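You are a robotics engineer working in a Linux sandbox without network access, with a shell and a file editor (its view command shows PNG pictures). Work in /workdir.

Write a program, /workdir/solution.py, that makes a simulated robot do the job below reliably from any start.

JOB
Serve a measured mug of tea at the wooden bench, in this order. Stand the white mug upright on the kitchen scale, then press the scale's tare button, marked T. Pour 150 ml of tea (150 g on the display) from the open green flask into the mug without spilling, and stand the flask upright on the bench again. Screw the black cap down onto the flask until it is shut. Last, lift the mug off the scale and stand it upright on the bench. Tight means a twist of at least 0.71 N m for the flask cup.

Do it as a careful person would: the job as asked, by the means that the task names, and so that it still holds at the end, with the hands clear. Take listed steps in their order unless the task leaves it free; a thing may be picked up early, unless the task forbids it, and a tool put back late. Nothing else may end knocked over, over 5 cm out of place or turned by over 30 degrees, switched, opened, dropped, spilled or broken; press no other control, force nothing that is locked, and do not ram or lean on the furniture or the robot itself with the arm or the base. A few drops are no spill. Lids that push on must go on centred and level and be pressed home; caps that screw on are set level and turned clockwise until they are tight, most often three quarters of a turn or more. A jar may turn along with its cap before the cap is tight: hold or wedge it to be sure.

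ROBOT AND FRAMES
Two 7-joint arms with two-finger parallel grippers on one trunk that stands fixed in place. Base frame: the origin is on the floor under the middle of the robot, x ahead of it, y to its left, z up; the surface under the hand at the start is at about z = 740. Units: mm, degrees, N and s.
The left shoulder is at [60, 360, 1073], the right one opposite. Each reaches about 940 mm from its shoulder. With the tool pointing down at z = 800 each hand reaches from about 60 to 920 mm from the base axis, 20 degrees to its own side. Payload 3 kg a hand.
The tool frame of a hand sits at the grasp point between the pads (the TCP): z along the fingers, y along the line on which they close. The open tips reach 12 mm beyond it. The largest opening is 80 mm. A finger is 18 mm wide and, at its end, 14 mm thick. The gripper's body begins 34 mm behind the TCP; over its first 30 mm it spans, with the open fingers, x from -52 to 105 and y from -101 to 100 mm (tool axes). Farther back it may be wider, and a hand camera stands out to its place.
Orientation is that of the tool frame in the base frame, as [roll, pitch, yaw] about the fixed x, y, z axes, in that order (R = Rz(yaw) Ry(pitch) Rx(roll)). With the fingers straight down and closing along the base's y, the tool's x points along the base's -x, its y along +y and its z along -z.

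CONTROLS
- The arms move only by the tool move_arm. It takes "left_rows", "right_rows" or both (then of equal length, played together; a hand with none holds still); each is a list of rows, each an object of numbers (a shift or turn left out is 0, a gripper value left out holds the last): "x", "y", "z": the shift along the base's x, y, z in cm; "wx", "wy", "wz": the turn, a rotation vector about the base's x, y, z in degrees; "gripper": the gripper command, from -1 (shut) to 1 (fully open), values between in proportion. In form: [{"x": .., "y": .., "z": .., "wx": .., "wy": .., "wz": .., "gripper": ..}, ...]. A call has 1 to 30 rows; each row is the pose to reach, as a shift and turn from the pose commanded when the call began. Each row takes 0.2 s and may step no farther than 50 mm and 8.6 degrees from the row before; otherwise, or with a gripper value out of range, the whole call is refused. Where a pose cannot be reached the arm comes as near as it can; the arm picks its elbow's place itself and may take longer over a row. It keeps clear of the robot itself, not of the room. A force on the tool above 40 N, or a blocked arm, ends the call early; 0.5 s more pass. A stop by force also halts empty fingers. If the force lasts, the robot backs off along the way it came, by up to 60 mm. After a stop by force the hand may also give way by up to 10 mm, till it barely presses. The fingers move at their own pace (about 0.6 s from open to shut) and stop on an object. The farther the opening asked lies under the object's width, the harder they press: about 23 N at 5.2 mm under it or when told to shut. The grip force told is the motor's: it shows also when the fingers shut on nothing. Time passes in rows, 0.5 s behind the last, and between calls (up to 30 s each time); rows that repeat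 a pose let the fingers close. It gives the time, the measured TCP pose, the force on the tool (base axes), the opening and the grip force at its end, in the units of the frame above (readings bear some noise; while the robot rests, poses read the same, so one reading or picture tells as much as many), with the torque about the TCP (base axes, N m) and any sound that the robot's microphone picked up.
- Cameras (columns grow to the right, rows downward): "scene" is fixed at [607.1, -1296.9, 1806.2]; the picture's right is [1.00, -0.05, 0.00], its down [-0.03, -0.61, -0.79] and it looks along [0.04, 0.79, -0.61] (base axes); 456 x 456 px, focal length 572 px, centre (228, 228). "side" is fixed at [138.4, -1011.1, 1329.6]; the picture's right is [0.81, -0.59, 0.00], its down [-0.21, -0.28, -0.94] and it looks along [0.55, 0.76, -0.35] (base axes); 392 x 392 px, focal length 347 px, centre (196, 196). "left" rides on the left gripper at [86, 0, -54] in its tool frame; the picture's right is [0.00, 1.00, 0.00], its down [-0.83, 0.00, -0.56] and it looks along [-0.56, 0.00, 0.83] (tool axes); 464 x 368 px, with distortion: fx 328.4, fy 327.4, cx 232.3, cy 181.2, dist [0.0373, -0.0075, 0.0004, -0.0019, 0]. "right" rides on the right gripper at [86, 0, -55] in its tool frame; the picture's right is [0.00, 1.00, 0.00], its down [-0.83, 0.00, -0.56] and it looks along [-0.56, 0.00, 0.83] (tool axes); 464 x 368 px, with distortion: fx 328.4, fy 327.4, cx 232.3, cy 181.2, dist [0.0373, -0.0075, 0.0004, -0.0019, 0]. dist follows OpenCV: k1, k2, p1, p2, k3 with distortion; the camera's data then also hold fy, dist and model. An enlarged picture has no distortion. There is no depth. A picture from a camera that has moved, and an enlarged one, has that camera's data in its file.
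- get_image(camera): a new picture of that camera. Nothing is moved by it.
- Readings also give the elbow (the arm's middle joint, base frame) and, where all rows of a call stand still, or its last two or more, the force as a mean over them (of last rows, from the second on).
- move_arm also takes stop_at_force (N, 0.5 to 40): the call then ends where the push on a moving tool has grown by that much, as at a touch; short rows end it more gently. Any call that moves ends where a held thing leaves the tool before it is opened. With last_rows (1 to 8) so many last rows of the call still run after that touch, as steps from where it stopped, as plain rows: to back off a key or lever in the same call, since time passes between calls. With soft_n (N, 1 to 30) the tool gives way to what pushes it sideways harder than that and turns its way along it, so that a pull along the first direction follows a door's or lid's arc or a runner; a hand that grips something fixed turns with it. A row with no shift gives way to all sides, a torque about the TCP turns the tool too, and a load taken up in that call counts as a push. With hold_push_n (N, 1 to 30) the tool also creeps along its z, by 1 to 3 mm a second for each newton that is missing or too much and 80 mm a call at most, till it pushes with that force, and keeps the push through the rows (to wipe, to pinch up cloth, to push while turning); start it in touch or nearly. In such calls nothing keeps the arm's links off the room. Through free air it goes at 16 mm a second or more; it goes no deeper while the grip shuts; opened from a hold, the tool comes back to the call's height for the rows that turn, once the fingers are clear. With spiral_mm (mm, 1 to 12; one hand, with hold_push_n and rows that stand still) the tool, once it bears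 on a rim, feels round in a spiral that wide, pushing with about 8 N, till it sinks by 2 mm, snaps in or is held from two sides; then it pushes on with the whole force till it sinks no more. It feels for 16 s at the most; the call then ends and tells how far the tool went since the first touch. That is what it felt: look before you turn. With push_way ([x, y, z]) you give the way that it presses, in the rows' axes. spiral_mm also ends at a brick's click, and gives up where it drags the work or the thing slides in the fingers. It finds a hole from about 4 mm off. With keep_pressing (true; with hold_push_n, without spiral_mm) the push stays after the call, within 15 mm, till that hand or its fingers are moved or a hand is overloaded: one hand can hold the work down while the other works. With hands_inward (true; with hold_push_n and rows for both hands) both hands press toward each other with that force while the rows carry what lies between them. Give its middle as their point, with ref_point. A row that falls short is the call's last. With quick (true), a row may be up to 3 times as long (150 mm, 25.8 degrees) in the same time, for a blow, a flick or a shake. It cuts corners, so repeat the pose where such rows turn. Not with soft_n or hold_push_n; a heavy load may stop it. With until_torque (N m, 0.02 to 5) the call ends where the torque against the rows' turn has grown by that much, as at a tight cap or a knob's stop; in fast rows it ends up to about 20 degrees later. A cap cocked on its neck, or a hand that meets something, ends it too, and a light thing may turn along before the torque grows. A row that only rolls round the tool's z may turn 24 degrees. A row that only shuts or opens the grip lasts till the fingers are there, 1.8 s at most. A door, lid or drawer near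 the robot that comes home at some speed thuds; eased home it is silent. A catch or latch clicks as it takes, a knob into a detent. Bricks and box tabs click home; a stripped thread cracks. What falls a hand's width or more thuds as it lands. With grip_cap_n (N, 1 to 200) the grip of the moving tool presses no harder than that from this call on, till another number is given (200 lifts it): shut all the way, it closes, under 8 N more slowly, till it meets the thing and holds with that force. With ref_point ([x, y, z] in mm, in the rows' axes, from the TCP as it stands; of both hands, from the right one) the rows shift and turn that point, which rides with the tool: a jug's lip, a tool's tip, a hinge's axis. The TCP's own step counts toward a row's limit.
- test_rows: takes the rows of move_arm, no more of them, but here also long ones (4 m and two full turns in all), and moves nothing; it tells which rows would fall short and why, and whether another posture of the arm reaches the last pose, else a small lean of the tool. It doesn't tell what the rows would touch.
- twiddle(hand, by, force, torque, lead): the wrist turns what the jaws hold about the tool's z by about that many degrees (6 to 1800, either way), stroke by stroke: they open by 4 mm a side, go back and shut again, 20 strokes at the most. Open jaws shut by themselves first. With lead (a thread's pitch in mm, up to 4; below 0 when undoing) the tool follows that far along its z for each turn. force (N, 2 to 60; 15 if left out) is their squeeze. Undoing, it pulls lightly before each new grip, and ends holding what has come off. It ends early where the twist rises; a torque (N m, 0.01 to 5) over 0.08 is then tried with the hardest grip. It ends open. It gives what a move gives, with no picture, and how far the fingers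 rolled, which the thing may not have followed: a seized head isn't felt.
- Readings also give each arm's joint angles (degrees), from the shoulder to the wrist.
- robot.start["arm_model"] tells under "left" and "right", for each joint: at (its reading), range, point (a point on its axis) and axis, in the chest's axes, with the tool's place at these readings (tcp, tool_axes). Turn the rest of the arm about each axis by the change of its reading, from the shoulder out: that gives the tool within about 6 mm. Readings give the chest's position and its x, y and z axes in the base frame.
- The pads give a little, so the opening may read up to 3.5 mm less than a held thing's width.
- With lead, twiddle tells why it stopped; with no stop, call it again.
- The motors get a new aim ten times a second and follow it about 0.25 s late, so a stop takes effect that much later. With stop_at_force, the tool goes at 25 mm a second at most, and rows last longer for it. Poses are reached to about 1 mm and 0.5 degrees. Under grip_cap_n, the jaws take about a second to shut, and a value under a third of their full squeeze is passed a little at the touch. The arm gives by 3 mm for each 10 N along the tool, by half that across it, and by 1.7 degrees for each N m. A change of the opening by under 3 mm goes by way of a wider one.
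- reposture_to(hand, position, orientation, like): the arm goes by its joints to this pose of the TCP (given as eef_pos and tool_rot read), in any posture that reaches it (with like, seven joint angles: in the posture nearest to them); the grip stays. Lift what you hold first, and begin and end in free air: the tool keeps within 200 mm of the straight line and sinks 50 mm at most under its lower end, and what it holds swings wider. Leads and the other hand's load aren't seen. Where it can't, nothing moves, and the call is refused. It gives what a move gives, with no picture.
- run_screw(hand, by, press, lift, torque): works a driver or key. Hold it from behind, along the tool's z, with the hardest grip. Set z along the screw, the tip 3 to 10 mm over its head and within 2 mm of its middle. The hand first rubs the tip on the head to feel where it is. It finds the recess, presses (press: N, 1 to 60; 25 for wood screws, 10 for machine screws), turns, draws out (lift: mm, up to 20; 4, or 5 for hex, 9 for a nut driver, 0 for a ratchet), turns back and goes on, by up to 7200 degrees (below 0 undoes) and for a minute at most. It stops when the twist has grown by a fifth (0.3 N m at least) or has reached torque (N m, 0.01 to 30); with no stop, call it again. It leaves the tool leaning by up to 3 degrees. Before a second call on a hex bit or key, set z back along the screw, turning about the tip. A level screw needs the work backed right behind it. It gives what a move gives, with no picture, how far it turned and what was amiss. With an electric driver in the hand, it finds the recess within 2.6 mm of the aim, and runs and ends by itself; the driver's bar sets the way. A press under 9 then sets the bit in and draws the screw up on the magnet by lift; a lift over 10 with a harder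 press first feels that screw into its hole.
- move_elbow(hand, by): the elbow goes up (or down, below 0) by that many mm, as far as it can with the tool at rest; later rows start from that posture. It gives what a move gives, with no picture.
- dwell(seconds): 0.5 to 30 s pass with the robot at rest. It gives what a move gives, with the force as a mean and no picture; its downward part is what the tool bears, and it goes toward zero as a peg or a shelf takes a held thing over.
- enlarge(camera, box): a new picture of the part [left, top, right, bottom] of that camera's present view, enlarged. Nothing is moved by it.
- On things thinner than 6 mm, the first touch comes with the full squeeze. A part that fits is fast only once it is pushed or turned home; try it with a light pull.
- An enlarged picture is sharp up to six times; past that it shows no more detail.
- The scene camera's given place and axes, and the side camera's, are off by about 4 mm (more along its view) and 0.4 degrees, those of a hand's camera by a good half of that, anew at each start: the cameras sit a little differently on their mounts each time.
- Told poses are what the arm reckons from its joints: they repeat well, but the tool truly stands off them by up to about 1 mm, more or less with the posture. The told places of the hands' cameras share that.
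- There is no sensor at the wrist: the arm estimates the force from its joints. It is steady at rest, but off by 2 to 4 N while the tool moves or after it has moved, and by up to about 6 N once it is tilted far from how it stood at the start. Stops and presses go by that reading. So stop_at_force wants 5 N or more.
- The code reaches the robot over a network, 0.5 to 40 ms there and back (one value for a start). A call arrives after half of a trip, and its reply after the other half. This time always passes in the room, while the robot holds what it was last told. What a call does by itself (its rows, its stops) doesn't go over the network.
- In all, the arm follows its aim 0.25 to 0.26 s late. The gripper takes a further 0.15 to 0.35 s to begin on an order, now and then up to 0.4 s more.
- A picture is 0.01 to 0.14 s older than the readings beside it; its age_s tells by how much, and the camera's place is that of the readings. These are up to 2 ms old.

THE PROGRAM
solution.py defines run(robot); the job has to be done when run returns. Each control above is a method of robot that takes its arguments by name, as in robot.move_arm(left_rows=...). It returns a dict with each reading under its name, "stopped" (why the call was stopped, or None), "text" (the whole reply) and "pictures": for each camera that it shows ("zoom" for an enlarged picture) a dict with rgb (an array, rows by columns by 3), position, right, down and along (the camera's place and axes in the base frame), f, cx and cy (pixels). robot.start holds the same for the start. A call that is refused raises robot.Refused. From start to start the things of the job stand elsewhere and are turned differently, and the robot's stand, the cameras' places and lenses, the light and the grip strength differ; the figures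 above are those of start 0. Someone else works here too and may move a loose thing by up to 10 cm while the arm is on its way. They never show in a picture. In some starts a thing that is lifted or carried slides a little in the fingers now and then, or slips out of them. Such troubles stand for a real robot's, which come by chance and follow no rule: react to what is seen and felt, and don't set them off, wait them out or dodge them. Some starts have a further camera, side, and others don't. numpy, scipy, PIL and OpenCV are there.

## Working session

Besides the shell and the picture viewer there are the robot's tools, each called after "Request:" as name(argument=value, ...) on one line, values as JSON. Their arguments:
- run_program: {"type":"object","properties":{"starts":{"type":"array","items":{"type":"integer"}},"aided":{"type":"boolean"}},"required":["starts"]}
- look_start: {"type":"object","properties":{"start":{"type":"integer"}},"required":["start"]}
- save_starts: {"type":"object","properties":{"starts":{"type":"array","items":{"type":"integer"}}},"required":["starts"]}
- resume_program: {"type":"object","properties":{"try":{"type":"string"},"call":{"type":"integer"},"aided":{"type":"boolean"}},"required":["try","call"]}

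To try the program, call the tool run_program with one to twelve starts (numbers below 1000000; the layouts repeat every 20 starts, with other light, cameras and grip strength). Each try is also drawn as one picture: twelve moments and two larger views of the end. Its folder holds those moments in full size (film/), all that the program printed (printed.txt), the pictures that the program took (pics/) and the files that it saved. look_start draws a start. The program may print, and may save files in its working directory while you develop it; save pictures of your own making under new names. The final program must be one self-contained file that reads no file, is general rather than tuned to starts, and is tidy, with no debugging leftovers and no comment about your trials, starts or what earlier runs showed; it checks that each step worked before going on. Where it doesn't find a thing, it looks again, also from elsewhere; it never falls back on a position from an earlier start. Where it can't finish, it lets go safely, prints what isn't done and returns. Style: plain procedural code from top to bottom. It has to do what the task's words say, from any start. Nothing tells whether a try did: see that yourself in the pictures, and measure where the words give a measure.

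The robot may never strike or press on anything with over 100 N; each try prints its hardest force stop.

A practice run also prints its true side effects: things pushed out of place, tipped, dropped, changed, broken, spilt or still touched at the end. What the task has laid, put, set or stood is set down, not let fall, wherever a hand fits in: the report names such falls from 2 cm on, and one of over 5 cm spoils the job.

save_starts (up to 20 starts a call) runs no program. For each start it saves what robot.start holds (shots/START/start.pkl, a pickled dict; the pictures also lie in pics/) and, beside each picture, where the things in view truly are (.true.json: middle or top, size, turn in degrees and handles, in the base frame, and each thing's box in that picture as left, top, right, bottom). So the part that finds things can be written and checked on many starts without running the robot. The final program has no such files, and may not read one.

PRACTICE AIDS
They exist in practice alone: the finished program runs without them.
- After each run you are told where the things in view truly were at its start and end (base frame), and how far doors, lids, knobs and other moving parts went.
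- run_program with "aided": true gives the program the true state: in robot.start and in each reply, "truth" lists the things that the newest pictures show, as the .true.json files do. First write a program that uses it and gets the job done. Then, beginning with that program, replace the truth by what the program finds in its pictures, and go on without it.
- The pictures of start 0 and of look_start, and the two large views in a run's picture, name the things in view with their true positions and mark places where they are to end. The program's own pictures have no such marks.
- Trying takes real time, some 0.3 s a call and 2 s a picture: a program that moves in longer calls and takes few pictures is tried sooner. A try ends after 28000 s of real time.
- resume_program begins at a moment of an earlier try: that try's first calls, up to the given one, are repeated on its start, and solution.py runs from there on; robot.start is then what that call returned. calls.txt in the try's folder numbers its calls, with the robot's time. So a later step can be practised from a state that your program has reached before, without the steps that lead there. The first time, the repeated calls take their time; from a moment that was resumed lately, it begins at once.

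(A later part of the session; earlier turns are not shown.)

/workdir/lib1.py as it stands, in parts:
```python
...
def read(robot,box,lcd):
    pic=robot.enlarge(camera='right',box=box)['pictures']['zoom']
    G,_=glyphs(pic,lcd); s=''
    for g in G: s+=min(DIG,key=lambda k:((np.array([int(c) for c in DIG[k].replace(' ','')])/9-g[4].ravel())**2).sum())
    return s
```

Request:
run_program(starts=[140,141,142,143,144,145,146,147,148,149,150,151])

```text
start 140: the program ran to its end; ended at 314 s after 272 calls; force stops 0; side effects: none; picture: runs/032_start140/film.png
truly, at the start (base frame, mm): mug middle [518.0, -269.0, 787.0], turned -147.0 degrees; kitchen scale pan top [798.0, -2.0, 758.0], turned -90.0 degrees; kitchen scale tare button middle [694.0, -57.0, 759.0], slid to -0.0 (shut 0.0, open 2.0); vacuum flask middle [779.0, 238.0, 866.0], turned 141.0 degrees; side bench top [740.0, 0.0, 740.0], turned 90.0 degrees
truly, at the end (base frame, mm): mug middle [744.0, -246.0, 787.0], turned -149.0 degrees; kitchen scale pan top [798.0, -2.0, 758.0], turned -90.0 degrees; kitchen scale tare button middle [694.0, -57.0, 759.0], slid to -0.0 (shut 0.0, open 2.0); vacuum flask middle [541.0, 98.0, 866.0], turned 125.0 degrees; side bench top [740.0, 0.0, 740.0], turned 90.0 degrees; flask cup middle [541.0, 98.0, 972.0], turned 60.0 degrees
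truly, parts that move: kitchen scale tare button slides from 0 (shut) to 2 (open) mm: -0 at the start, -0 to 1.4 on the way, -0 at the end
Done: 151 g of tea served, flask shut.

start 141: the program ran to its end; ended at 315 s after 272 calls; force stops 0; side effects: none; picture: runs/032_start141/film.png
truly, at the start (base frame, mm): mug middle [697.0, -223.0, 787.0], turned 100.0 degrees; kitchen scale pan top [913.0, -50.0, 758.0], turned -90.0 degrees; kitchen scale tare button middle [809.0, -105.0, 759.0], slid to -0.0 (shut 0.0, open 2.0); vacuum flask middle [688.0, 105.0, 866.0], turned 50.0 degrees; side bench top [790.0, 0.0, 740.0], turned 90.0 degrees; flask cup middle [670.0, 300.0, 773.0], turned 90.0 degrees
truly, at the end (base frame, mm): mug middle [756.0, -267.0, 787.0], turned 105.0 degrees; kitchen scale pan top [913.0, -50.0, 758.0], turned -90.0 degrees; kitchen scale tare button middle [809.0, -105.0, 759.0], slid to -0.0 (shut 0.0, open 2.0); vacuum flask middle [601.0, 77.0, 866.0], turned 17.0 degrees; side bench top [790.0, 0.0, 740.0], turned 90.0 degrees; flask cup middle [601.0, 77.0, 972.0], turned 47.0 degrees
truly, parts that move: kitchen scale tare button slides from 0 (shut) to 2 (open) mm: -0 at the start, -0 to 1.4 on the way, -0 at the end
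Done: 153 g of tea served, flask shut.

start 142: the program ran to its end; ended at 309 s after 267 calls; force stops 0; side effects: none; picture: runs/032_start142/film.png
truly, at the start (base frame, mm): mug middle [634.0, -425.0, 787.0], turned -111.0 degrees; kitchen scale pan top [607.0, -100.0, 758.0], turned -90.0 degrees; vacuum flask middle [563.0, 118.0, 866.0], turned 141.0 degrees; side bench top [740.0, -50.0, 740.0], turned 90.0 degrees; flask cup middle [620.0, 250.0, 773.0], turned 90.0 degrees
truly, at the end (base frame, mm): mug middle [658.0, -324.0, 787.0], turned -2.0 degrees; kitchen scale pan top [607.0, -100.0, 758.0], turned -90.0 degrees; kitchen scale tare button middle [503.0, -155.0, 759.0], slid to -0.0 (shut 0.0, open 2.0); vacuum flask middle [522.0, 60.0, 866.0], turned 128.0 degrees; side bench top [740.0, -50.0, 740.0], turned 90.0 degrees; flask cup middle [522.0, 60.0, 972.0], turned 53.0 degrees
truly, parts that move: kitchen scale tare button slides from 0 (shut) to 2 (open) mm: -0 at the start, -0 to 1.5 on the way, -0 at the end
Done: 151 g of tea served, flask shut.

start 143: the program ran to its end; ended at 311 s after 269 calls; force stops 0; side effects: none; picture: runs/032_start143/film.png
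truly, at the start (base frame, mm): mug middle [793.0, -385.0, 787.0], turned -132.0 degrees; kitchen scale pan top [904.0, -100.0, 758.0], turned -90.0 degrees; kitchen scale tare button middle [800.0, -155.0, 759.0], slid to -0.0 (shut 0.0, open 2.0); vacuum flask middle [689.0, -26.0, 866.0], turned -163.0 degrees; side bench top [790.0, -50.0, 740.0], turned 90.0 degrees; flask cup middle [670.0, 250.0, 773.0], turned 90.0 degrees
truly, at the end (base frame, mm): mug middle [753.0, -333.0, 787.0], turned -108.0 degrees; kitchen scale pan top [904.0, -100.0, 758.0], turned -90.0 degrees; kitchen scale tare button middle [800.0, -155.0, 759.0], slid to -0.0 (shut 0.0, open 2.0); vacuum flask middle [584.0, 41.0, 866.0], turned 174.0 degrees; side bench top [790.0, -50.0, 740.0], turned 90.0 degrees; flask cup middle [584.0, 41.0, 972.0], turned 50.0 degrees
truly, parts that move: kitchen scale tare button slides from 0 (shut) to 2 (open) mm: -0 at the start, -0 to 1.3 on the way, -0 at the end
Done: 150 g of tea served, flask shut.

start 144: the program ran to its end; ended at 308 s after 262 calls; force stops 0; side effects: none; picture: runs/032_start144/film.png
truly, at the start (base frame, mm): mug middle [632.0, -248.0, 787.0], turned -167.0 degrees; kitchen scale pan top [848.0, -104.0, 758.0], turned -90.0 degrees; kitchen scale tare button middle [744.0, -159.0, 759.0], slid to -0.0 (shut 0.0, open 2.0); vacuum flask middle [910.0, 166.0, 866.0], turned -107.0 degrees; side bench top [790.0, 0.0, 740.0], turned 90.0 degrees; flask cup middle [670.0, 300.0, 773.0], turned 90.0 degrees
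truly, at the end (base frame, mm): mug middle [742.0, -317.0, 787.0], turned 164.0 degrees; kitchen scale pan top [848.0, -104.0, 758.0], turned -90.0 degrees; kitchen scale tare button middle [744.0, -159.0, 759.0], slid to -0.0 (shut 0.0, open 2.0); vacuum flask middle [600.0, 61.0, 866.0], turned -148.0 degrees; side bench top [790.0, 0.0, 740.0], turned 90.0 degrees; flask cup middle [600.0, 61.0, 972.0], turned 42.0 degrees
truly, parts that move: kitchen scale tare button slides from 0 (shut) to 2 (open) mm: -0 at the start, -0 to 1.5 on the way, -0 at the end
Done: 151 g of tea served, flask shut.

start 145: the program ran to its end; ended at 321 s after 276 calls; force stops 0; side effects: none; picture: runs/032_start145/film.png
truly, at the start (base frame, mm): mug middle [535.0, -341.0, 787.0], turned 52.0 degrees; kitchen scale pan top [798.0, -165.0, 758.0], turned -90.0 degrees; kitchen scale tare button middle [694.0, -220.0, 759.0], slid to -0.0 (shut 0.0, open 2.0); vacuum flask middle [507.0, 217.0, 866.0], turned 15.0 degrees; side bench top [740.0, -50.0, 740.0], turned 90.0 degrees; flask cup middle [620.0, 250.0, 773.0], turned 90.0 degrees
truly, at the end (base frame, mm): mug middle [778.0, -400.0, 787.0], turned 8.0 degrees; kitchen scale pan top [798.0, -165.0, 758.0], turned -90.0 degrees; kitchen scale tare button middle [694.0, -220.0, 759.0], slid to -0.0 (shut 0.0, open 2.0); vacuum flask middle [562.0, 16.0, 866.0], turned -20.0 degrees; side bench top [740.0, -50.0, 740.0], turned 90.0 degrees; flask cup middle [562.0, 16.0, 972.0], turned 64.0 degrees
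truly, parts that move: kitchen scale tare button slides from 0 (shut) to 2 (open) mm: -0 at the start, -0 to 1.4 on the way, -0 at the end
Done: 150 g of tea served, flask shut.

start 146: the program ran to its end; ended at 394 s after 312 calls; force stops 0; side effects: none; picture: runs/032_start146/film.png
truly, at the start (base frame, mm): mug middle [514.0, -222.0, 787.0], turned -127.0 degrees; kitchen scale pan top [739.0, -150.0, 758.0], turned -90.0 degrees; kitchen scale tare button middle [635.0, -205.0, 759.0], slid to -0.0 (shut 0.0, open 2.0); vacuum flask middle [688.0, 50.0, 866.0], turned -159.0 degrees; side bench top [540.0, -100.0, 740.0], turned 90.0 degrees; flask cup middle [420.0, 200.0, 773.0], turned 90.0 degrees
truly, at the end (base frame, mm): mug middle [663.0, -397.0, 787.0], turned 164.0 degrees; kitchen scale pan top [739.0, -150.0, 758.0], turned -90.0 degrees; kitchen scale tare button middle [635.0, -205.0, 759.0], slid to -0.0 (shut 0.0, open 2.0); vacuum flask middle [523.0, 0.0, 866.0], turned 140.0 degrees; side bench top [540.0, -100.0, 740.0], turned 90.0 degrees; flask cup middle [523.0, 0.0, 972.0], turned 73.0 degrees
truly, parts that move: kitchen scale tare button slides from 0 (shut) to 2 (open) mm: -0 at the start, -0 to 1.5 on the way, -0 at the end
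While trying to screw the cap on: the cap has slid in the fingers.
Done: 149 g of tea served, flask shut.

start 147: the program ran to its end; ended at 316 s after 276 calls; force stops 0; side effects: none; picture: runs/032_start147/film.png
truly, at the start (base frame, mm): mug middle [513.0, -250.0, 787.0], turned 135.0 degrees; kitchen scale pan top [667.0, 0.0, 758.0], turned -90.0 degrees; kitchen scale tare button middle [563.0, -55.0, 759.0], slid to -0.0 (shut 0.0, open 2.0); vacuum flask middle [574.0, 157.0, 866.0], turned -19.0 degrees; side bench top [740.0, 50.0, 740.0], turned 90.0 degrees; flask cup middle [620.0, 350.0, 773.0], turned 90.0 degrees
truly, at the end (base frame, mm): mug middle [664.0, -232.0, 787.0], turned 148.0 degrees; kitchen scale pan top [667.0, 0.0, 758.0], turned -90.0 degrees; kitchen scale tare button middle [563.0, -55.0, 759.0], slid to -0.0 (shut 0.0, open 2.0); vacuum flask middle [525.0, 139.0, 866.0], turned -31.0 degrees; side bench top [740.0, 50.0, 740.0], turned 90.0 degrees; flask cup middle [525.0, 139.0, 972.0], turned 45.0 degrees
truly, parts that move: kitchen scale tare button slides from 0 (shut) to 2 (open) mm: -0 at the start, -0 to 1.4 on the way, -0 at the end
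Done: 151 g of tea served, flask shut.

start 148: the program ran to its end; ended at 317 s after 269 calls; force stops 0; side effects: none; picture: runs/032_start148/film.png
truly, at the start (base frame, mm): mug middle [636.0, -486.0, 787.0], turned -74.0 degrees; kitchen scale pan top [798.0, -107.0, 758.0], turned -90.0 degrees; kitchen scale tare button middle [694.0, -162.0, 759.0], slid to -0.0 (shut 0.0, open 2.0); vacuum flask middle [794.0, 78.0, 866.0], turned -103.0 degrees; side bench top [740.0, 0.0, 740.0], turned 90.0 degrees
truly, at the end (base frame, mm): mug middle [775.0, -326.0, 787.0], turned -26.0 degrees; kitchen scale pan top [798.0, -107.0, 758.0], turned -90.0 degrees; kitchen scale tare button middle [694.0, -162.0, 759.0], slid to -0.0 (shut 0.0, open 2.0); vacuum flask middle [541.0, 60.0, 866.0], turned -127.0 degrees; side bench top [740.0, 0.0, 740.0], turned 90.0 degrees; flask cup middle [541.0, 60.0, 972.0], turned 51.0 degrees
truly, parts that move: kitchen scale tare button slides from 0 (shut) to 2 (open) mm: -0 at the start, -0 to 1.5 on the way, -0 at the end
Done: 153 g of tea served, flask shut.

start 149: the program ran to its end; ended at 612 s after 458 calls; force stops 0; side effects: none; picture: runs/032_start149/film.png
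truly, at the start (base frame, mm): mug middle [644.0, -428.0, 787.0], turned -10.0 degrees; kitchen scale pan top [722.0, -100.0, 758.0], turned -90.0 degrees; kitchen scale tare button middle [618.0, -155.0, 759.0], slid to -0.0 (shut 0.0, open 2.0); vacuum flask middle [656.0, 134.0, 866.0], turned -6.0 degrees; side bench top [790.0, -50.0, 740.0], turned 90.0 degrees; flask cup middle [670.0, 250.0, 773.0], turned 90.0 degrees
truly, at the end (base frame, mm): mug middle [736.0, -324.0, 787.0], turned -22.0 degrees; kitchen scale pan top [722.0, -100.0, 758.0], turned -90.0 degrees; kitchen scale tare button middle [618.0, -155.0, 759.0], slid to -0.0 (shut 0.0, open 2.0); vacuum flask middle [580.0, 342.0, 866.0], turned 10.0 degrees; side bench top [790.0, -50.0, 740.0], turned 90.0 degrees; flask cup middle [580.0, 342.0, 972.0], turned -139.0 degrees
truly, parts that move: kitchen scale tare button slides from 0 (shut) to 2 (open) mm: -0 at the start, -0 to 1.5 on the way, -0 at the end
While trying to screw the cap on: the cap has slipped out of the fingers.
Done: 155 g of tea served, flask shut.

start 150: the program ran to its end; ended at 339 s after 279 calls; force stops 0; side effects: none; picture: runs/032_start150/film.png
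truly, at the start (base frame, mm): mug middle [700.0, -450.0, 787.0], turned -136.0 degrees; kitchen scale pan top [798.0, -42.0, 758.0], turned -90.0 degrees; kitchen scale tare button middle [694.0, -97.0, 759.0], slid to -0.0 (shut 0.0, open 2.0); vacuum flask middle [639.0, 132.0, 866.0], turned -15.0 degrees; side bench top [740.0, 50.0, 740.0], turned 90.0 degrees; flask cup middle [620.0, 350.0, 773.0], turned 90.0 degrees
truly, at the end (base frame, mm): mug middle [748.0, -290.0, 787.0], turned -139.0 degrees; kitchen scale pan top [798.0, -42.0, 758.0], turned -90.0 degrees; kitchen scale tare button middle [694.0, -97.0, 759.0], slid to -0.0 (shut 0.0, open 2.0); vacuum flask middle [541.0, 116.0, 866.0], turned -29.0 degrees; side bench top [740.0, 50.0, 740.0], turned 90.0 degrees; flask cup middle [541.0, 116.0, 972.0], turned 46.0 degrees
truly, parts that move: kitchen scale tare button slides from 0 (shut) to 2 (open) mm: -0 at the start, -0 to 1.4 on the way, -0 at the end
While trying to stand the mug on the scale: the mug is not to be seen where it should be.
Done: 150 g of tea served, flask shut.

start 151: the program ran to its end; ended at 314 s after 270 calls; force stops 0; side effects: none; picture: runs/032_start151/film.png
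truly, at the start (base frame, mm): mug middle [668.0, -366.0, 787.0], turned 116.0 degrees; kitchen scale pan top [712.0, -50.0, 758.0], turned -90.0 degrees; kitchen scale tare button middle [608.0, -105.0, 759.0], slid to -0.0 (shut 0.0, open 2.0); vacuum flask middle [722.0, 329.0, 866.0], turned -33.0 degrees; side bench top [740.0, 0.0, 740.0], turned 90.0 degrees; kitchen scale middle [694.0, -50.0, 749.0], turned -90.0 degrees; flask cup middle [620.0, 300.0, 773.0], turned 90.0 degrees
truly, at the end (base frame, mm): mug middle [704.0, -275.0, 787.0], turned 157.0 degrees; kitchen scale pan top [712.0, -50.0, 758.0], turned -90.0 degrees; kitchen scale tare button middle [608.0, -105.0, 759.0], slid to -0.0 (shut 0.0, open 2.0); vacuum flask middle [540.0, 101.0, 866.0], turned -82.0 degrees; side bench top [740.0, 0.0, 740.0], turned 90.0 degrees; flask cup middle [540.0, 101.0, 972.0], turned 60.0 degrees
truly, parts that move: kitchen scale tare button slides from 0 (shut) to 2 (open) mm: -0 at the start, -0 to 1.4 on the way, -0 at the end
Done: 150 g of tea served, flask shut.
```

View /workdir/runs/032_start149/film.png

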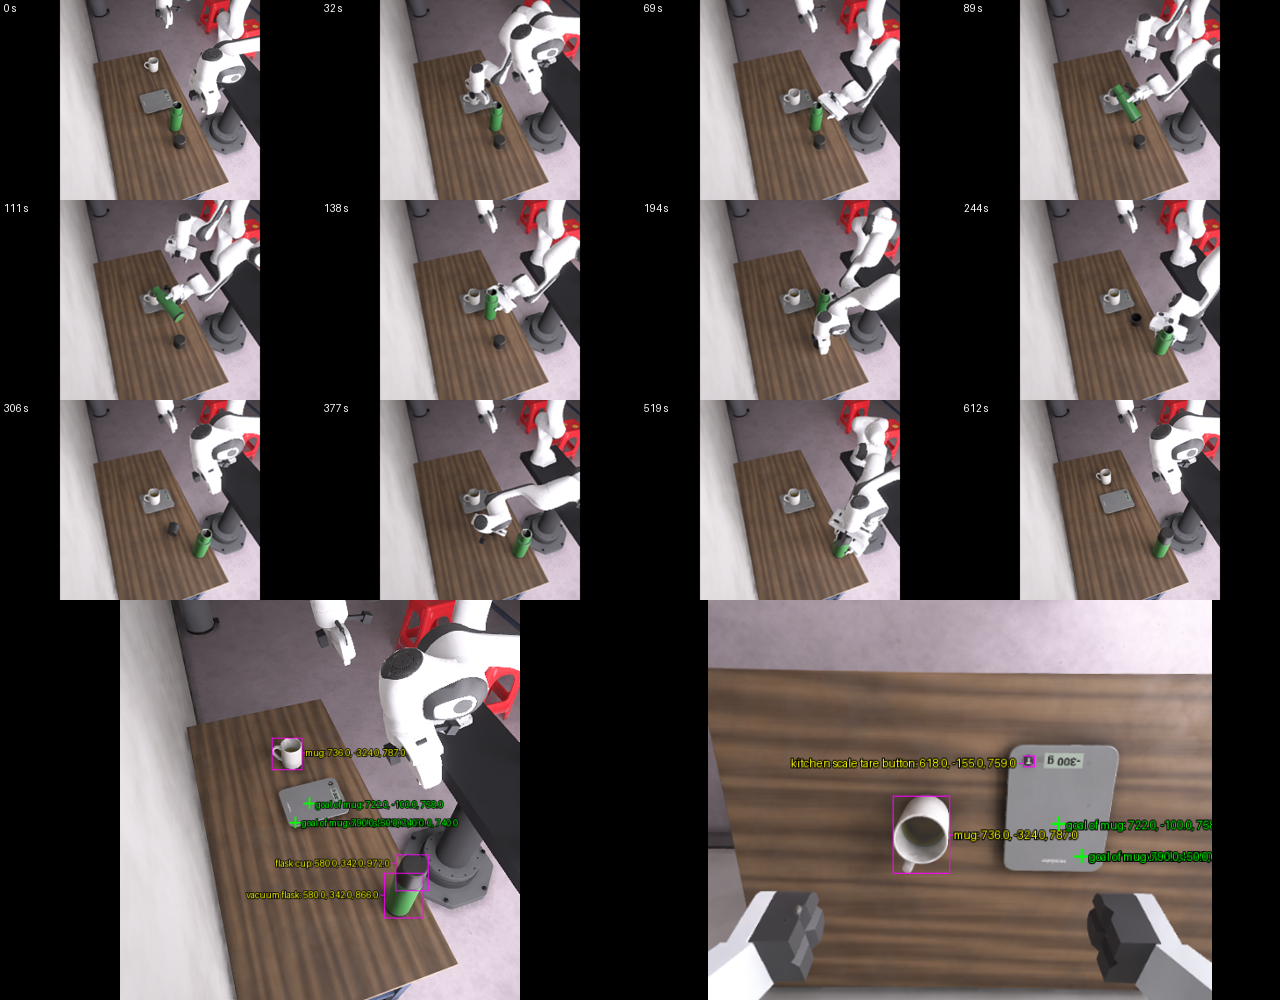

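```bash
cd /workdir; cp solution.py final_v1.py; ls runs/032_start149; cat runs/032_start149/printed.txt; wc -l runs/032_start149/calls.txt; sed -n 150,330p runs/032_start149/calls.txt | cut -c1-130 | awk 'NR%4==1'
```

```text
calls.txt
film
film.png
pics
printed.txt
solution.py
While trying to screw the cap on: the cap has slipped out of the fingers.
Done: 155 g of tea served, flask shut.
458 runs/032_start149/calls.txt
150 115.5 s move_arm
154 117.0 s move_arm
158 118.4 s move_arm
162 119.9 s move_arm
166 121.3 s move_arm
170 122.8 s move_arm
174 124.3 s move_arm
178 126.1 s enlarge
182 131.3 s move_arm
186 135.3 s dwell
190 138.4 s move_arm
194 146.9 s move_arm
198 152.7 s move_arm
202 159.0 s move_arm
206 165.5 s move_arm
210 173.4 s get_image
214 176.4 s move_arm
218 183.0 s move_arm
222 186.8 s get_image
226 192.0 s move_arm
230 198.0 s move_arm
234 204.4 s move_arm
238 213.8 s reposture_to
242 220.1 s get_image
246 229.4 s get_image
250 234.2 s move_arm
254 240.1 s move_arm
258 250.9 s move_arm
262 257.8 s reposture_to
266 264.4 s move_arm
270 273.9 s move_arm
274 279.8 s move_arm
278 285.5 s move_arm
282 289.7 s move_arm
286 295.9 s move_arm
290 305.5 s reposture_to
294 312.1 s move_arm
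298 318.8 s move_arm
302 322.0 s get_image
306 329.7 s move_arm
310 339.0 s move_arm
314 343.4 s move_arm
318 350.5 s move_arm
322 360.0 s move_arm
326 368.3 s move_arm
330 374.6 s get_image
```

```bash
cd /workdir; ls runs/032_start149/pics | grep zoom | grep png | wc -l; ls runs/032_start149/pics | grep zoom | grep png | tail -5; python - <<'EOF'
import glob,cv2,numpy as np,re
fs=sorted(glob.glob('runs/032_start149/pics/*zoom*.png'))
calls=open('runs/032_start149/calls.txt').read().splitlines()
ts=[l.split()[1] for l in calls if 'enlarge' in l]
print(len(fs),len(ts))
ims=[]
for f,t in list(zip(fs,ts))[-48:]:
    im=cv2.imread(f); im=cv2.resize(im,(150,120),interpolation=cv2.INTER_AREA)
    cv2.putText(im,t,(2,14),0,0.5,(0,0,255),1); ims.append(im)
while len(ims)%8: ims.append(ims[0]*0)
cv2.imwrite('m149.png',np.vstack([np.hstack(ims[i:i+8]) for i in range(0,len(ims),8)]))
EOF
sed -n 168,192p runs/032_start149/calls.txt | tr '\n' ';'
```

```text
59
195_zoom.png
198_zoom.png
200_zoom.png
206_zoom.png
208_zoom.png
59 59
168 122.1 s move_arm;169 122.1 s enlarge;170 122.8 s move_arm;171 122.8 s enlarge;172 123.6 s move_arm;173 123.6 s enlarge;174 124.3 s move_arm;175 124.3 s enlarge;176 125.1 s move_arm;177 126.1 s dwell;178 126.1 s enlarge;179 127.1 s dwell;180 127.1 s enlarge;181 129.4 s move_arm;182 131.3 s move_arm;183 133.3 s move_arm;184 134.3 s dwell;185 134.3 s enlarge;186 135.3 s dwell;187 135.3 s enlarge;188 135.3 s get_image;189 137.7 s move_arm;190 138.4 s move_arm;191 140.7 s move_arm;192 144.4 s move_arm;# notes
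```

View /workdir/m149.png

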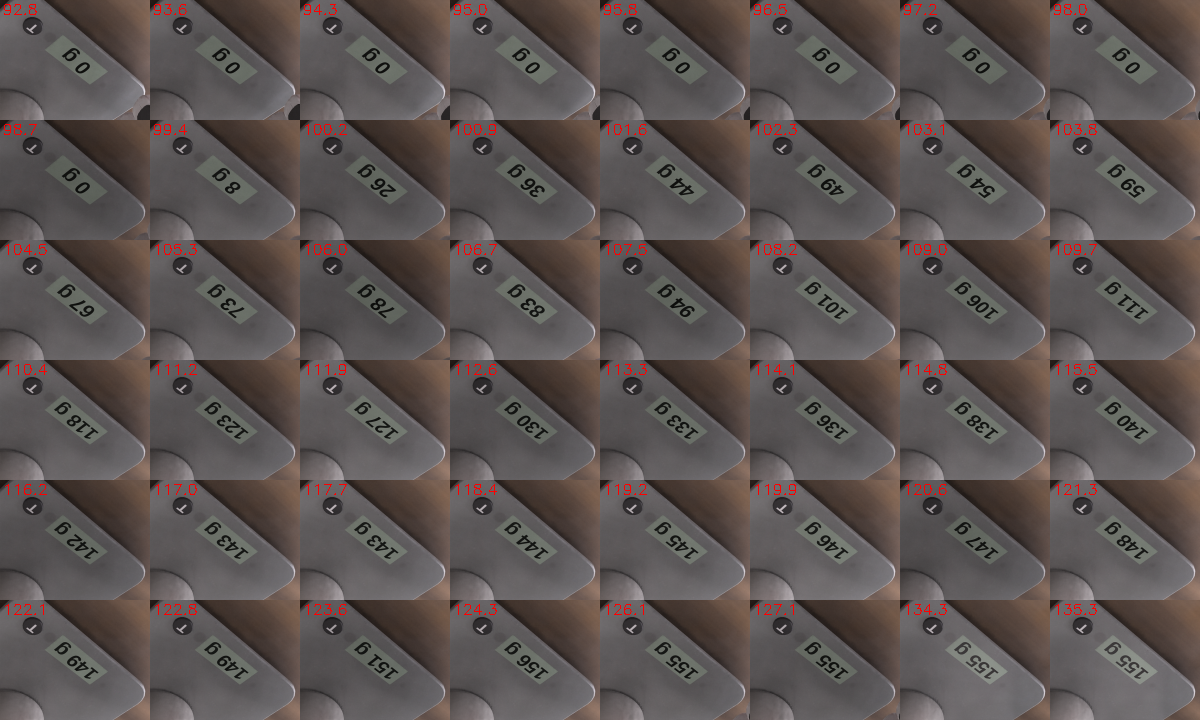

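```bash
cd /workdir
cmp solution.py final_v1.py && echo same
```

```text
same
```

Request:
run_program(starts=[152,153,154,155,156,157,158,159,160,161,162,163])

```text
start 152: the program ran to its end; ended at 318 s after 268 calls; force stops 0; side effects: none; picture: runs/033_start152/film.png
truly, at the start (base frame, mm): mug middle [559.0, -148.0, 787.0], turned -96.0 degrees; kitchen scale pan top [891.0, 0.0, 758.0], turned -90.0 degrees; kitchen scale tare button middle [787.0, -55.0, 759.0], slid to -0.0 (shut 0.0, open 2.0); vacuum flask middle [821.0, 400.0, 866.0], turned 97.0 degrees; side bench top [690.0, 50.0, 740.0], turned 90.0 degrees; flask cup middle [570.0, 350.0, 773.0], turned 90.0 degrees
truly, at the end (base frame, mm): mug middle [754.0, -255.0, 787.0], turned -105.0 degrees; kitchen scale pan top [891.0, 0.0, 758.0], turned -90.0 degrees; kitchen scale tare button middle [787.0, -55.0, 759.0], slid to -0.0 (shut 0.0, open 2.0); vacuum flask middle [498.0, 117.0, 866.0], turned 66.0 degrees; side bench top [690.0, 50.0, 740.0], turned 90.0 degrees; flask cup middle [498.0, 117.0, 972.0], turned 55.0 degrees
truly, parts that move: kitchen scale tare button slides from 0 (shut) to 2 (open) mm: -0 at the start, -0 to 1.5 on the way, -0 at the end
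Done: 148 g of tea served, flask shut.

start 153: the program ran to its end; ended at 306 s after 271 calls; force stops 0; side effects: none; picture: runs/033_start153/film.png
truly, at the start (base frame, mm): mug middle [725.0, -392.0, 787.0], turned 34.0 degrees; kitchen scale pan top [748.0, -59.0, 758.0], turned -90.0 degrees; kitchen scale tare button middle [644.0, -114.0, 759.0], slid to -0.0 (shut 0.0, open 2.0); vacuum flask middle [513.0, 207.0, 866.0], turned 97.0 degrees; side bench top [690.0, 50.0, 740.0], turned 90.0 degrees; flask cup middle [570.0, 350.0, 773.0], turned 90.0 degrees
truly, at the end (base frame, mm): mug middle [777.0, -276.0, 787.0], turned 22.0 degrees; kitchen scale pan top [748.0, -59.0, 758.0], turned -90.0 degrees; kitchen scale tare button middle [644.0, -114.0, 759.0], slid to -0.0 (shut 0.0, open 2.0); vacuum flask middle [501.0, 123.0, 866.0], turned 76.0 degrees; side bench top [690.0, 50.0, 740.0], turned 90.0 degrees; flask cup middle [501.0, 123.0, 972.0], turned 51.0 degrees
truly, parts that move: kitchen scale tare button slides from 0 (shut) to 2 (open) mm: -0 at the start, -0 to 1.5 on the way, -0 at the end
Done: 151 g of tea served, flask shut.

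start 154: the program ran to its end; ended at 304 s after 269 calls; force stops 0; side effects: none; picture: runs/033_start154/film.png
truly, at the start (base frame, mm): mug middle [513.0, -402.0, 787.0], turned 33.0 degrees; kitchen scale pan top [636.0, -100.0, 758.0], turned -90.0 degrees; kitchen scale tare button middle [532.0, -155.0, 759.0], slid to -0.0 (shut 0.0, open 2.0); vacuum flask middle [489.0, 259.0, 866.0], turned 133.0 degrees; side bench top [740.0, -50.0, 740.0], turned 90.0 degrees; flask cup middle [620.0, 250.0, 773.0], turned 90.0 degrees; kitchen scale middle [618.0, -100.0, 749.0], turned -90.0 degrees
truly, at the end (base frame, mm): mug middle [658.0, -317.0, 787.0], turned 19.0 degrees; kitchen scale pan top [636.0, -100.0, 758.0], turned -90.0 degrees; kitchen scale tare button middle [532.0, -155.0, 759.0], slid to -0.0 (shut 0.0, open 2.0); vacuum flask middle [520.0, 61.0, 866.0], turned 97.0 degrees; side bench top [740.0, -50.0, 740.0], turned 90.0 degrees; flask cup middle [520.0, 61.0, 972.0], turned 56.0 degrees
truly, parts that move: kitchen scale tare button slides from 0 (shut) to 2 (open) mm: -0 at the start, -0 to 1.4 on the way, -0 at the end
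Done: 150 g of tea served, flask shut.

start 155: the program ran to its end; ended at 306 s after 264 calls; force stops 0; side effects: none; picture: runs/033_start155/film.png
truly, at the start (base frame, mm): mug middle [541.0, -274.0, 787.0], turned 16.0 degrees; kitchen scale pan top [798.0, -206.0, 758.0], turned -90.0 degrees; kitchen scale tare button middle [694.0, -261.0, 759.0], slid to -0.0 (shut 0.0, open 2.0); vacuum flask middle [658.0, -41.0, 866.0], turned -134.0 degrees; side bench top [740.0, 0.0, 740.0], turned 90.0 degrees; flask cup middle [620.0, 300.0, 773.0], turned 90.0 degrees
truly, at the end (base frame, mm): mug middle [777.0, -445.0, 787.0], turned -21.0 degrees; kitchen scale pan top [798.0, -206.0, 758.0], turned -90.0 degrees; kitchen scale tare button middle [694.0, -261.0, 759.0], slid to -0.0 (shut 0.0, open 2.0); vacuum flask middle [661.0, 40.0, 866.0], turned -135.0 degrees; side bench top [740.0, 0.0, 740.0], turned 90.0 degrees; flask cup middle [661.0, 40.0, 972.0], turned 67.0 degrees
truly, parts that move: kitchen scale tare button slides from 0 (shut) to 2 (open) mm: -0 at the start, -0 to 1.6 on the way, -0 at the end
Done: 150 g of tea served, flask shut.

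start 156: the program ran to its end; ended at 309 s after 264 calls; force stops 0; side effects: none; picture: runs/033_start156/film.png
truly, at the start (base frame, mm): mug middle [736.0, -316.0, 787.0], turned -61.0 degrees; kitchen scale pan top [686.0, 0.0, 758.0], turned -90.0 degrees; kitchen scale tare button middle [582.0, -55.0, 759.0], slid to -0.0 (shut 0.0, open 2.0); vacuum flask middle [466.0, 37.0, 866.0], turned 100.0 degrees; side bench top [690.0, 50.0, 740.0], turned 90.0 degrees
truly, at the end (base frame, mm): mug middle [738.0, -239.0, 787.0], turned -9.0 degrees; kitchen scale pan top [686.0, 0.0, 758.0], turned -90.0 degrees; kitchen scale tare button middle [582.0, -55.0, 759.0], slid to -0.0 (shut 0.0, open 2.0); vacuum flask middle [480.0, 143.0, 866.0], turned 107.0 degrees; side bench top [690.0, 50.0, 740.0], turned 90.0 degrees; flask cup middle [480.0, 143.0, 972.0], turned 55.0 degrees
truly, parts that move: kitchen scale tare button slides from 0 (shut) to 2 (open) mm: -0 at the start, -0 to 1.4 on the way, -0 at the end
Done: 149 g of tea served, flask shut.

start 157: the program ran to its end; ended at 310 s after 266 calls; force stops 0; side effects: none; picture: runs/033_start157/film.png
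truly, at the start (base frame, mm): mug middle [556.0, -386.0, 787.0], turned 47.0 degrees; kitchen scale pan top [720.0, -50.0, 758.0], turned -90.0 degrees; kitchen scale tare button middle [616.0, -105.0, 759.0], slid to -0.0 (shut 0.0, open 2.0); vacuum flask middle [615.0, 201.0, 866.0], turned 78.0 degrees; side bench top [790.0, 0.0, 740.0], turned 90.0 degrees; flask cup middle [670.0, 300.0, 773.0], turned 90.0 degrees
truly, at the end (base frame, mm): mug middle [738.0, -278.0, 787.0], turned 19.0 degrees; kitchen scale pan top [720.0, -50.0, 758.0], turned -90.0 degrees; kitchen scale tare button middle [616.0, -105.0, 759.0], slid to -0.0 (shut 0.0, open 2.0); vacuum flask middle [582.0, 98.0, 866.0], turned 61.0 degrees; side bench top [790.0, 0.0, 740.0], turned 90.0 degrees; flask cup middle [582.0, 98.0, 972.0], turned 68.0 degrees
truly, parts that move: kitchen scale tare button slides from 0 (shut) to 2 (open) mm: -0 at the start, -0 to 1.5 on the way, -0 at the end
Done: 150 g of tea served, flask shut.

start 158: the program ran to its end; ended at 371 s after 297 calls; force stops 0; side effects: none; picture: runs/033_start158/film.png
truly, at the start (base frame, mm): mug middle [665.0, -400.0, 787.0], turned -73.0 degrees; kitchen scale pan top [848.0, -118.0, 758.0], turned -90.0 degrees; kitchen scale tare button middle [744.0, -173.0, 759.0], slid to -0.0 (shut 0.0, open 2.0); vacuum flask middle [558.0, 151.0, 866.0], turned 151.0 degrees; side bench top [790.0, 50.0, 740.0], turned 90.0 degrees; flask cup middle [670.0, 350.0, 773.0], turned 90.0 degrees
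truly, at the end (base frame, mm): mug middle [772.0, -371.0, 787.0], turned -51.0 degrees; kitchen scale pan top [848.0, -118.0, 758.0], turned -90.0 degrees; kitchen scale tare button middle [744.0, -173.0, 759.0], slid to -0.0 (shut 0.0, open 2.0); vacuum flask middle [744.0, 79.0, 866.0], turned 33.0 degrees; side bench top [790.0, 50.0, 740.0], turned 90.0 degrees; flask cup middle [744.0, 79.0, 972.0], turned -41.0 degrees
truly, parts that move: kitchen scale tare button slides from 0 (shut) to 2 (open) mm: -0 at the start, -0 to 1.4 on the way, -0 at the end
While trying to screw the cap on: the turning was stopped: the grip shut on nothing.
Done: 152 g of tea served, flask shut.

start 159: the program ran to its end; ended at 306 s after 269 calls; force stops 0; side effects: none; picture: runs/033_start159/film.png
truly, at the start (base frame, mm): mug middle [717.0, -350.0, 787.0], turned -68.0 degrees; kitchen scale pan top [686.0, -50.0, 758.0], turned -90.0 degrees; vacuum flask middle [545.0, 385.0, 866.0], turned 154.0 degrees; side bench top [540.0, 0.0, 740.0], turned 90.0 degrees; kitchen scale middle [668.0, -50.0, 749.0], turned -90.0 degrees; flask cup middle [420.0, 300.0, 773.0], turned 90.0 degrees
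truly, at the end (base frame, mm): mug middle [698.0, -280.0, 787.0], turned -5.0 degrees; kitchen scale pan top [686.0, -50.0, 758.0], turned -90.0 degrees; kitchen scale tare button middle [582.0, -105.0, 759.0], slid to -0.0 (shut 0.0, open 2.0); vacuum flask middle [500.0, 101.0, 866.0], turned 102.0 degrees; side bench top [540.0, 0.0, 740.0], turned 90.0 degrees; flask cup middle [500.0, 101.0, 972.0], turned 106.0 degrees
truly, parts that move: kitchen scale tare button slides from 0 (shut) to 2 (open) mm: -0 at the start, -0 to 1.4 on the way, -0 at the end
Done: 151 g of tea served, flask shut.

start 160: the program ran to its end; ended at 375 s after 309 calls; force stops 0; side effects: none; picture: runs/033_start160/film.png
truly, at the start (base frame, mm): mug middle [518.0, -269.0, 787.0], turned -147.0 degrees; kitchen scale pan top [798.0, -2.0, 758.0], turned -90.0 degrees; kitchen scale tare button middle [694.0, -57.0, 759.0], slid to -0.0 (shut 0.0, open 2.0); vacuum flask middle [779.0, 238.0, 866.0], turned 141.0 degrees; side bench top [740.0, 0.0, 740.0], turned 90.0 degrees; flask cup middle [620.0, 300.0, 773.0], turned 90.0 degrees
truly, at the end (base frame, mm): mug middle [747.0, -238.0, 787.0], turned 165.0 degrees; kitchen scale pan top [798.0, -2.0, 758.0], turned -90.0 degrees; kitchen scale tare button middle [694.0, -57.0, 759.0], slid to -0.0 (shut 0.0, open 2.0); vacuum flask middle [539.0, 96.0, 866.0], turned 110.0 degrees; side bench top [740.0, 0.0, 740.0], turned 90.0 degrees; flask cup middle [539.0, 96.0, 972.0], turned 57.0 degrees
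truly, parts that move: kitchen scale tare button slides from 0 (shut) to 2 (open) mm: -0 at the start, -0 to 1.3 on the way, -0 at the end
While trying to screw the cap on: the cap has slipped out of the fingers.
Done: 148 g of tea served, flask shut.

start 161: the program ran to its end; ended at 301 s after 265 calls; force stops 0; side effects: none; picture: runs/033_start161/film.png
truly, at the start (base frame, mm): mug middle [697.0, -223.0, 787.0], turned 100.0 degrees; kitchen scale pan top [913.0, -50.0, 758.0], turned -90.0 degrees; kitchen scale tare button middle [809.0, -105.0, 759.0], slid to -0.0 (shut 0.0, open 2.0); vacuum flask middle [688.0, 105.0, 866.0], turned 50.0 degrees; side bench top [790.0, 0.0, 740.0], turned 90.0 degrees; flask cup middle [670.0, 300.0, 773.0], turned 90.0 degrees
truly, at the end (base frame, mm): mug middle [761.0, -265.0, 787.0], turned 92.0 degrees; kitchen scale pan top [913.0, -50.0, 758.0], turned -90.0 degrees; kitchen scale tare button middle [809.0, -105.0, 759.0], slid to -0.0 (shut 0.0, open 2.0); vacuum flask middle [602.0, 83.0, 866.0], turned 33.0 degrees; side bench top [790.0, 0.0, 740.0], turned 90.0 degrees; flask cup middle [602.0, 83.0, 972.0], turned 62.0 degrees
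truly, parts that move: kitchen scale tare button slides from 0 (shut) to 2 (open) mm: -0 at the start, -0 to 1.5 on the way, -0 at the end
Done: 150 g of tea served, flask shut.

start 162: the program ran to its end; ended at 422 s after 347 calls; force stops 0; side effects: none; picture: runs/033_start162/film.png
truly, at the start (base frame, mm): mug middle [634.0, -425.0, 787.0], turned -111.0 degrees; kitchen scale pan top [607.0, -100.0, 758.0], turned -90.0 degrees; vacuum flask middle [563.0, 118.0, 866.0], turned 141.0 degrees; side bench top [740.0, -50.0, 740.0], turned 90.0 degrees; flask cup middle [620.0, 250.0, 773.0], turned 90.0 degrees
truly, at the end (base frame, mm): mug middle [651.0, -324.0, 787.0], turned -21.0 degrees; kitchen scale pan top [607.0, -100.0, 758.0], turned -90.0 degrees; kitchen scale tare button middle [503.0, -155.0, 759.0], slid to -0.0 (shut 0.0, open 2.0); vacuum flask middle [723.0, 58.0, 866.0], turned 120.0 degrees; side bench top [740.0, -50.0, 740.0], turned 90.0 degrees; flask cup middle [723.0, 58.0, 972.0], turned 140.0 degrees
truly, parts that move: kitchen scale tare button slides from 0 (shut) to 2 (open) mm: -0 at the start, -0 to 1.5 on the way, -0 at the end
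While trying to screw the cap on: the cap has slipped out of the fingers.
Done: 149 g of tea served, flask shut.

start 163: the program ran to its end; ended at 318 s after 267 calls; force stops 0; side effects: none; picture: runs/033_start163/film.png
truly, at the start (base frame, mm): mug middle [793.0, -385.0, 787.0], turned -132.0 degrees; kitchen scale pan top [904.0, -100.0, 758.0], turned -90.0 degrees; kitchen scale tare button middle [800.0, -155.0, 759.0], slid to -0.0 (shut 0.0, open 2.0); vacuum flask middle [689.0, -26.0, 866.0], turned -163.0 degrees; side bench top [790.0, -50.0, 740.0], turned 90.0 degrees; flask cup middle [670.0, 250.0, 773.0], turned 90.0 degrees
truly, at the end (base frame, mm): mug middle [754.0, -335.0, 787.0], turned -105.0 degrees; kitchen scale pan top [904.0, -100.0, 758.0], turned -90.0 degrees; kitchen scale tare button middle [800.0, -155.0, 759.0], slid to -0.0 (shut 0.0, open 2.0); vacuum flask middle [581.0, 36.0, 866.0], turned -174.0 degrees; side bench top [790.0, -50.0, 740.0], turned 90.0 degrees; flask cup middle [581.0, 36.0, 972.0], turned 62.0 degrees
truly, parts that move: kitchen scale tare button slides from 0 (shut) to 2 (open) mm: -0 at the start, -0 to 1.4 on the way, -0 at the end
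Done: 149 g of tea served, flask shut.
```

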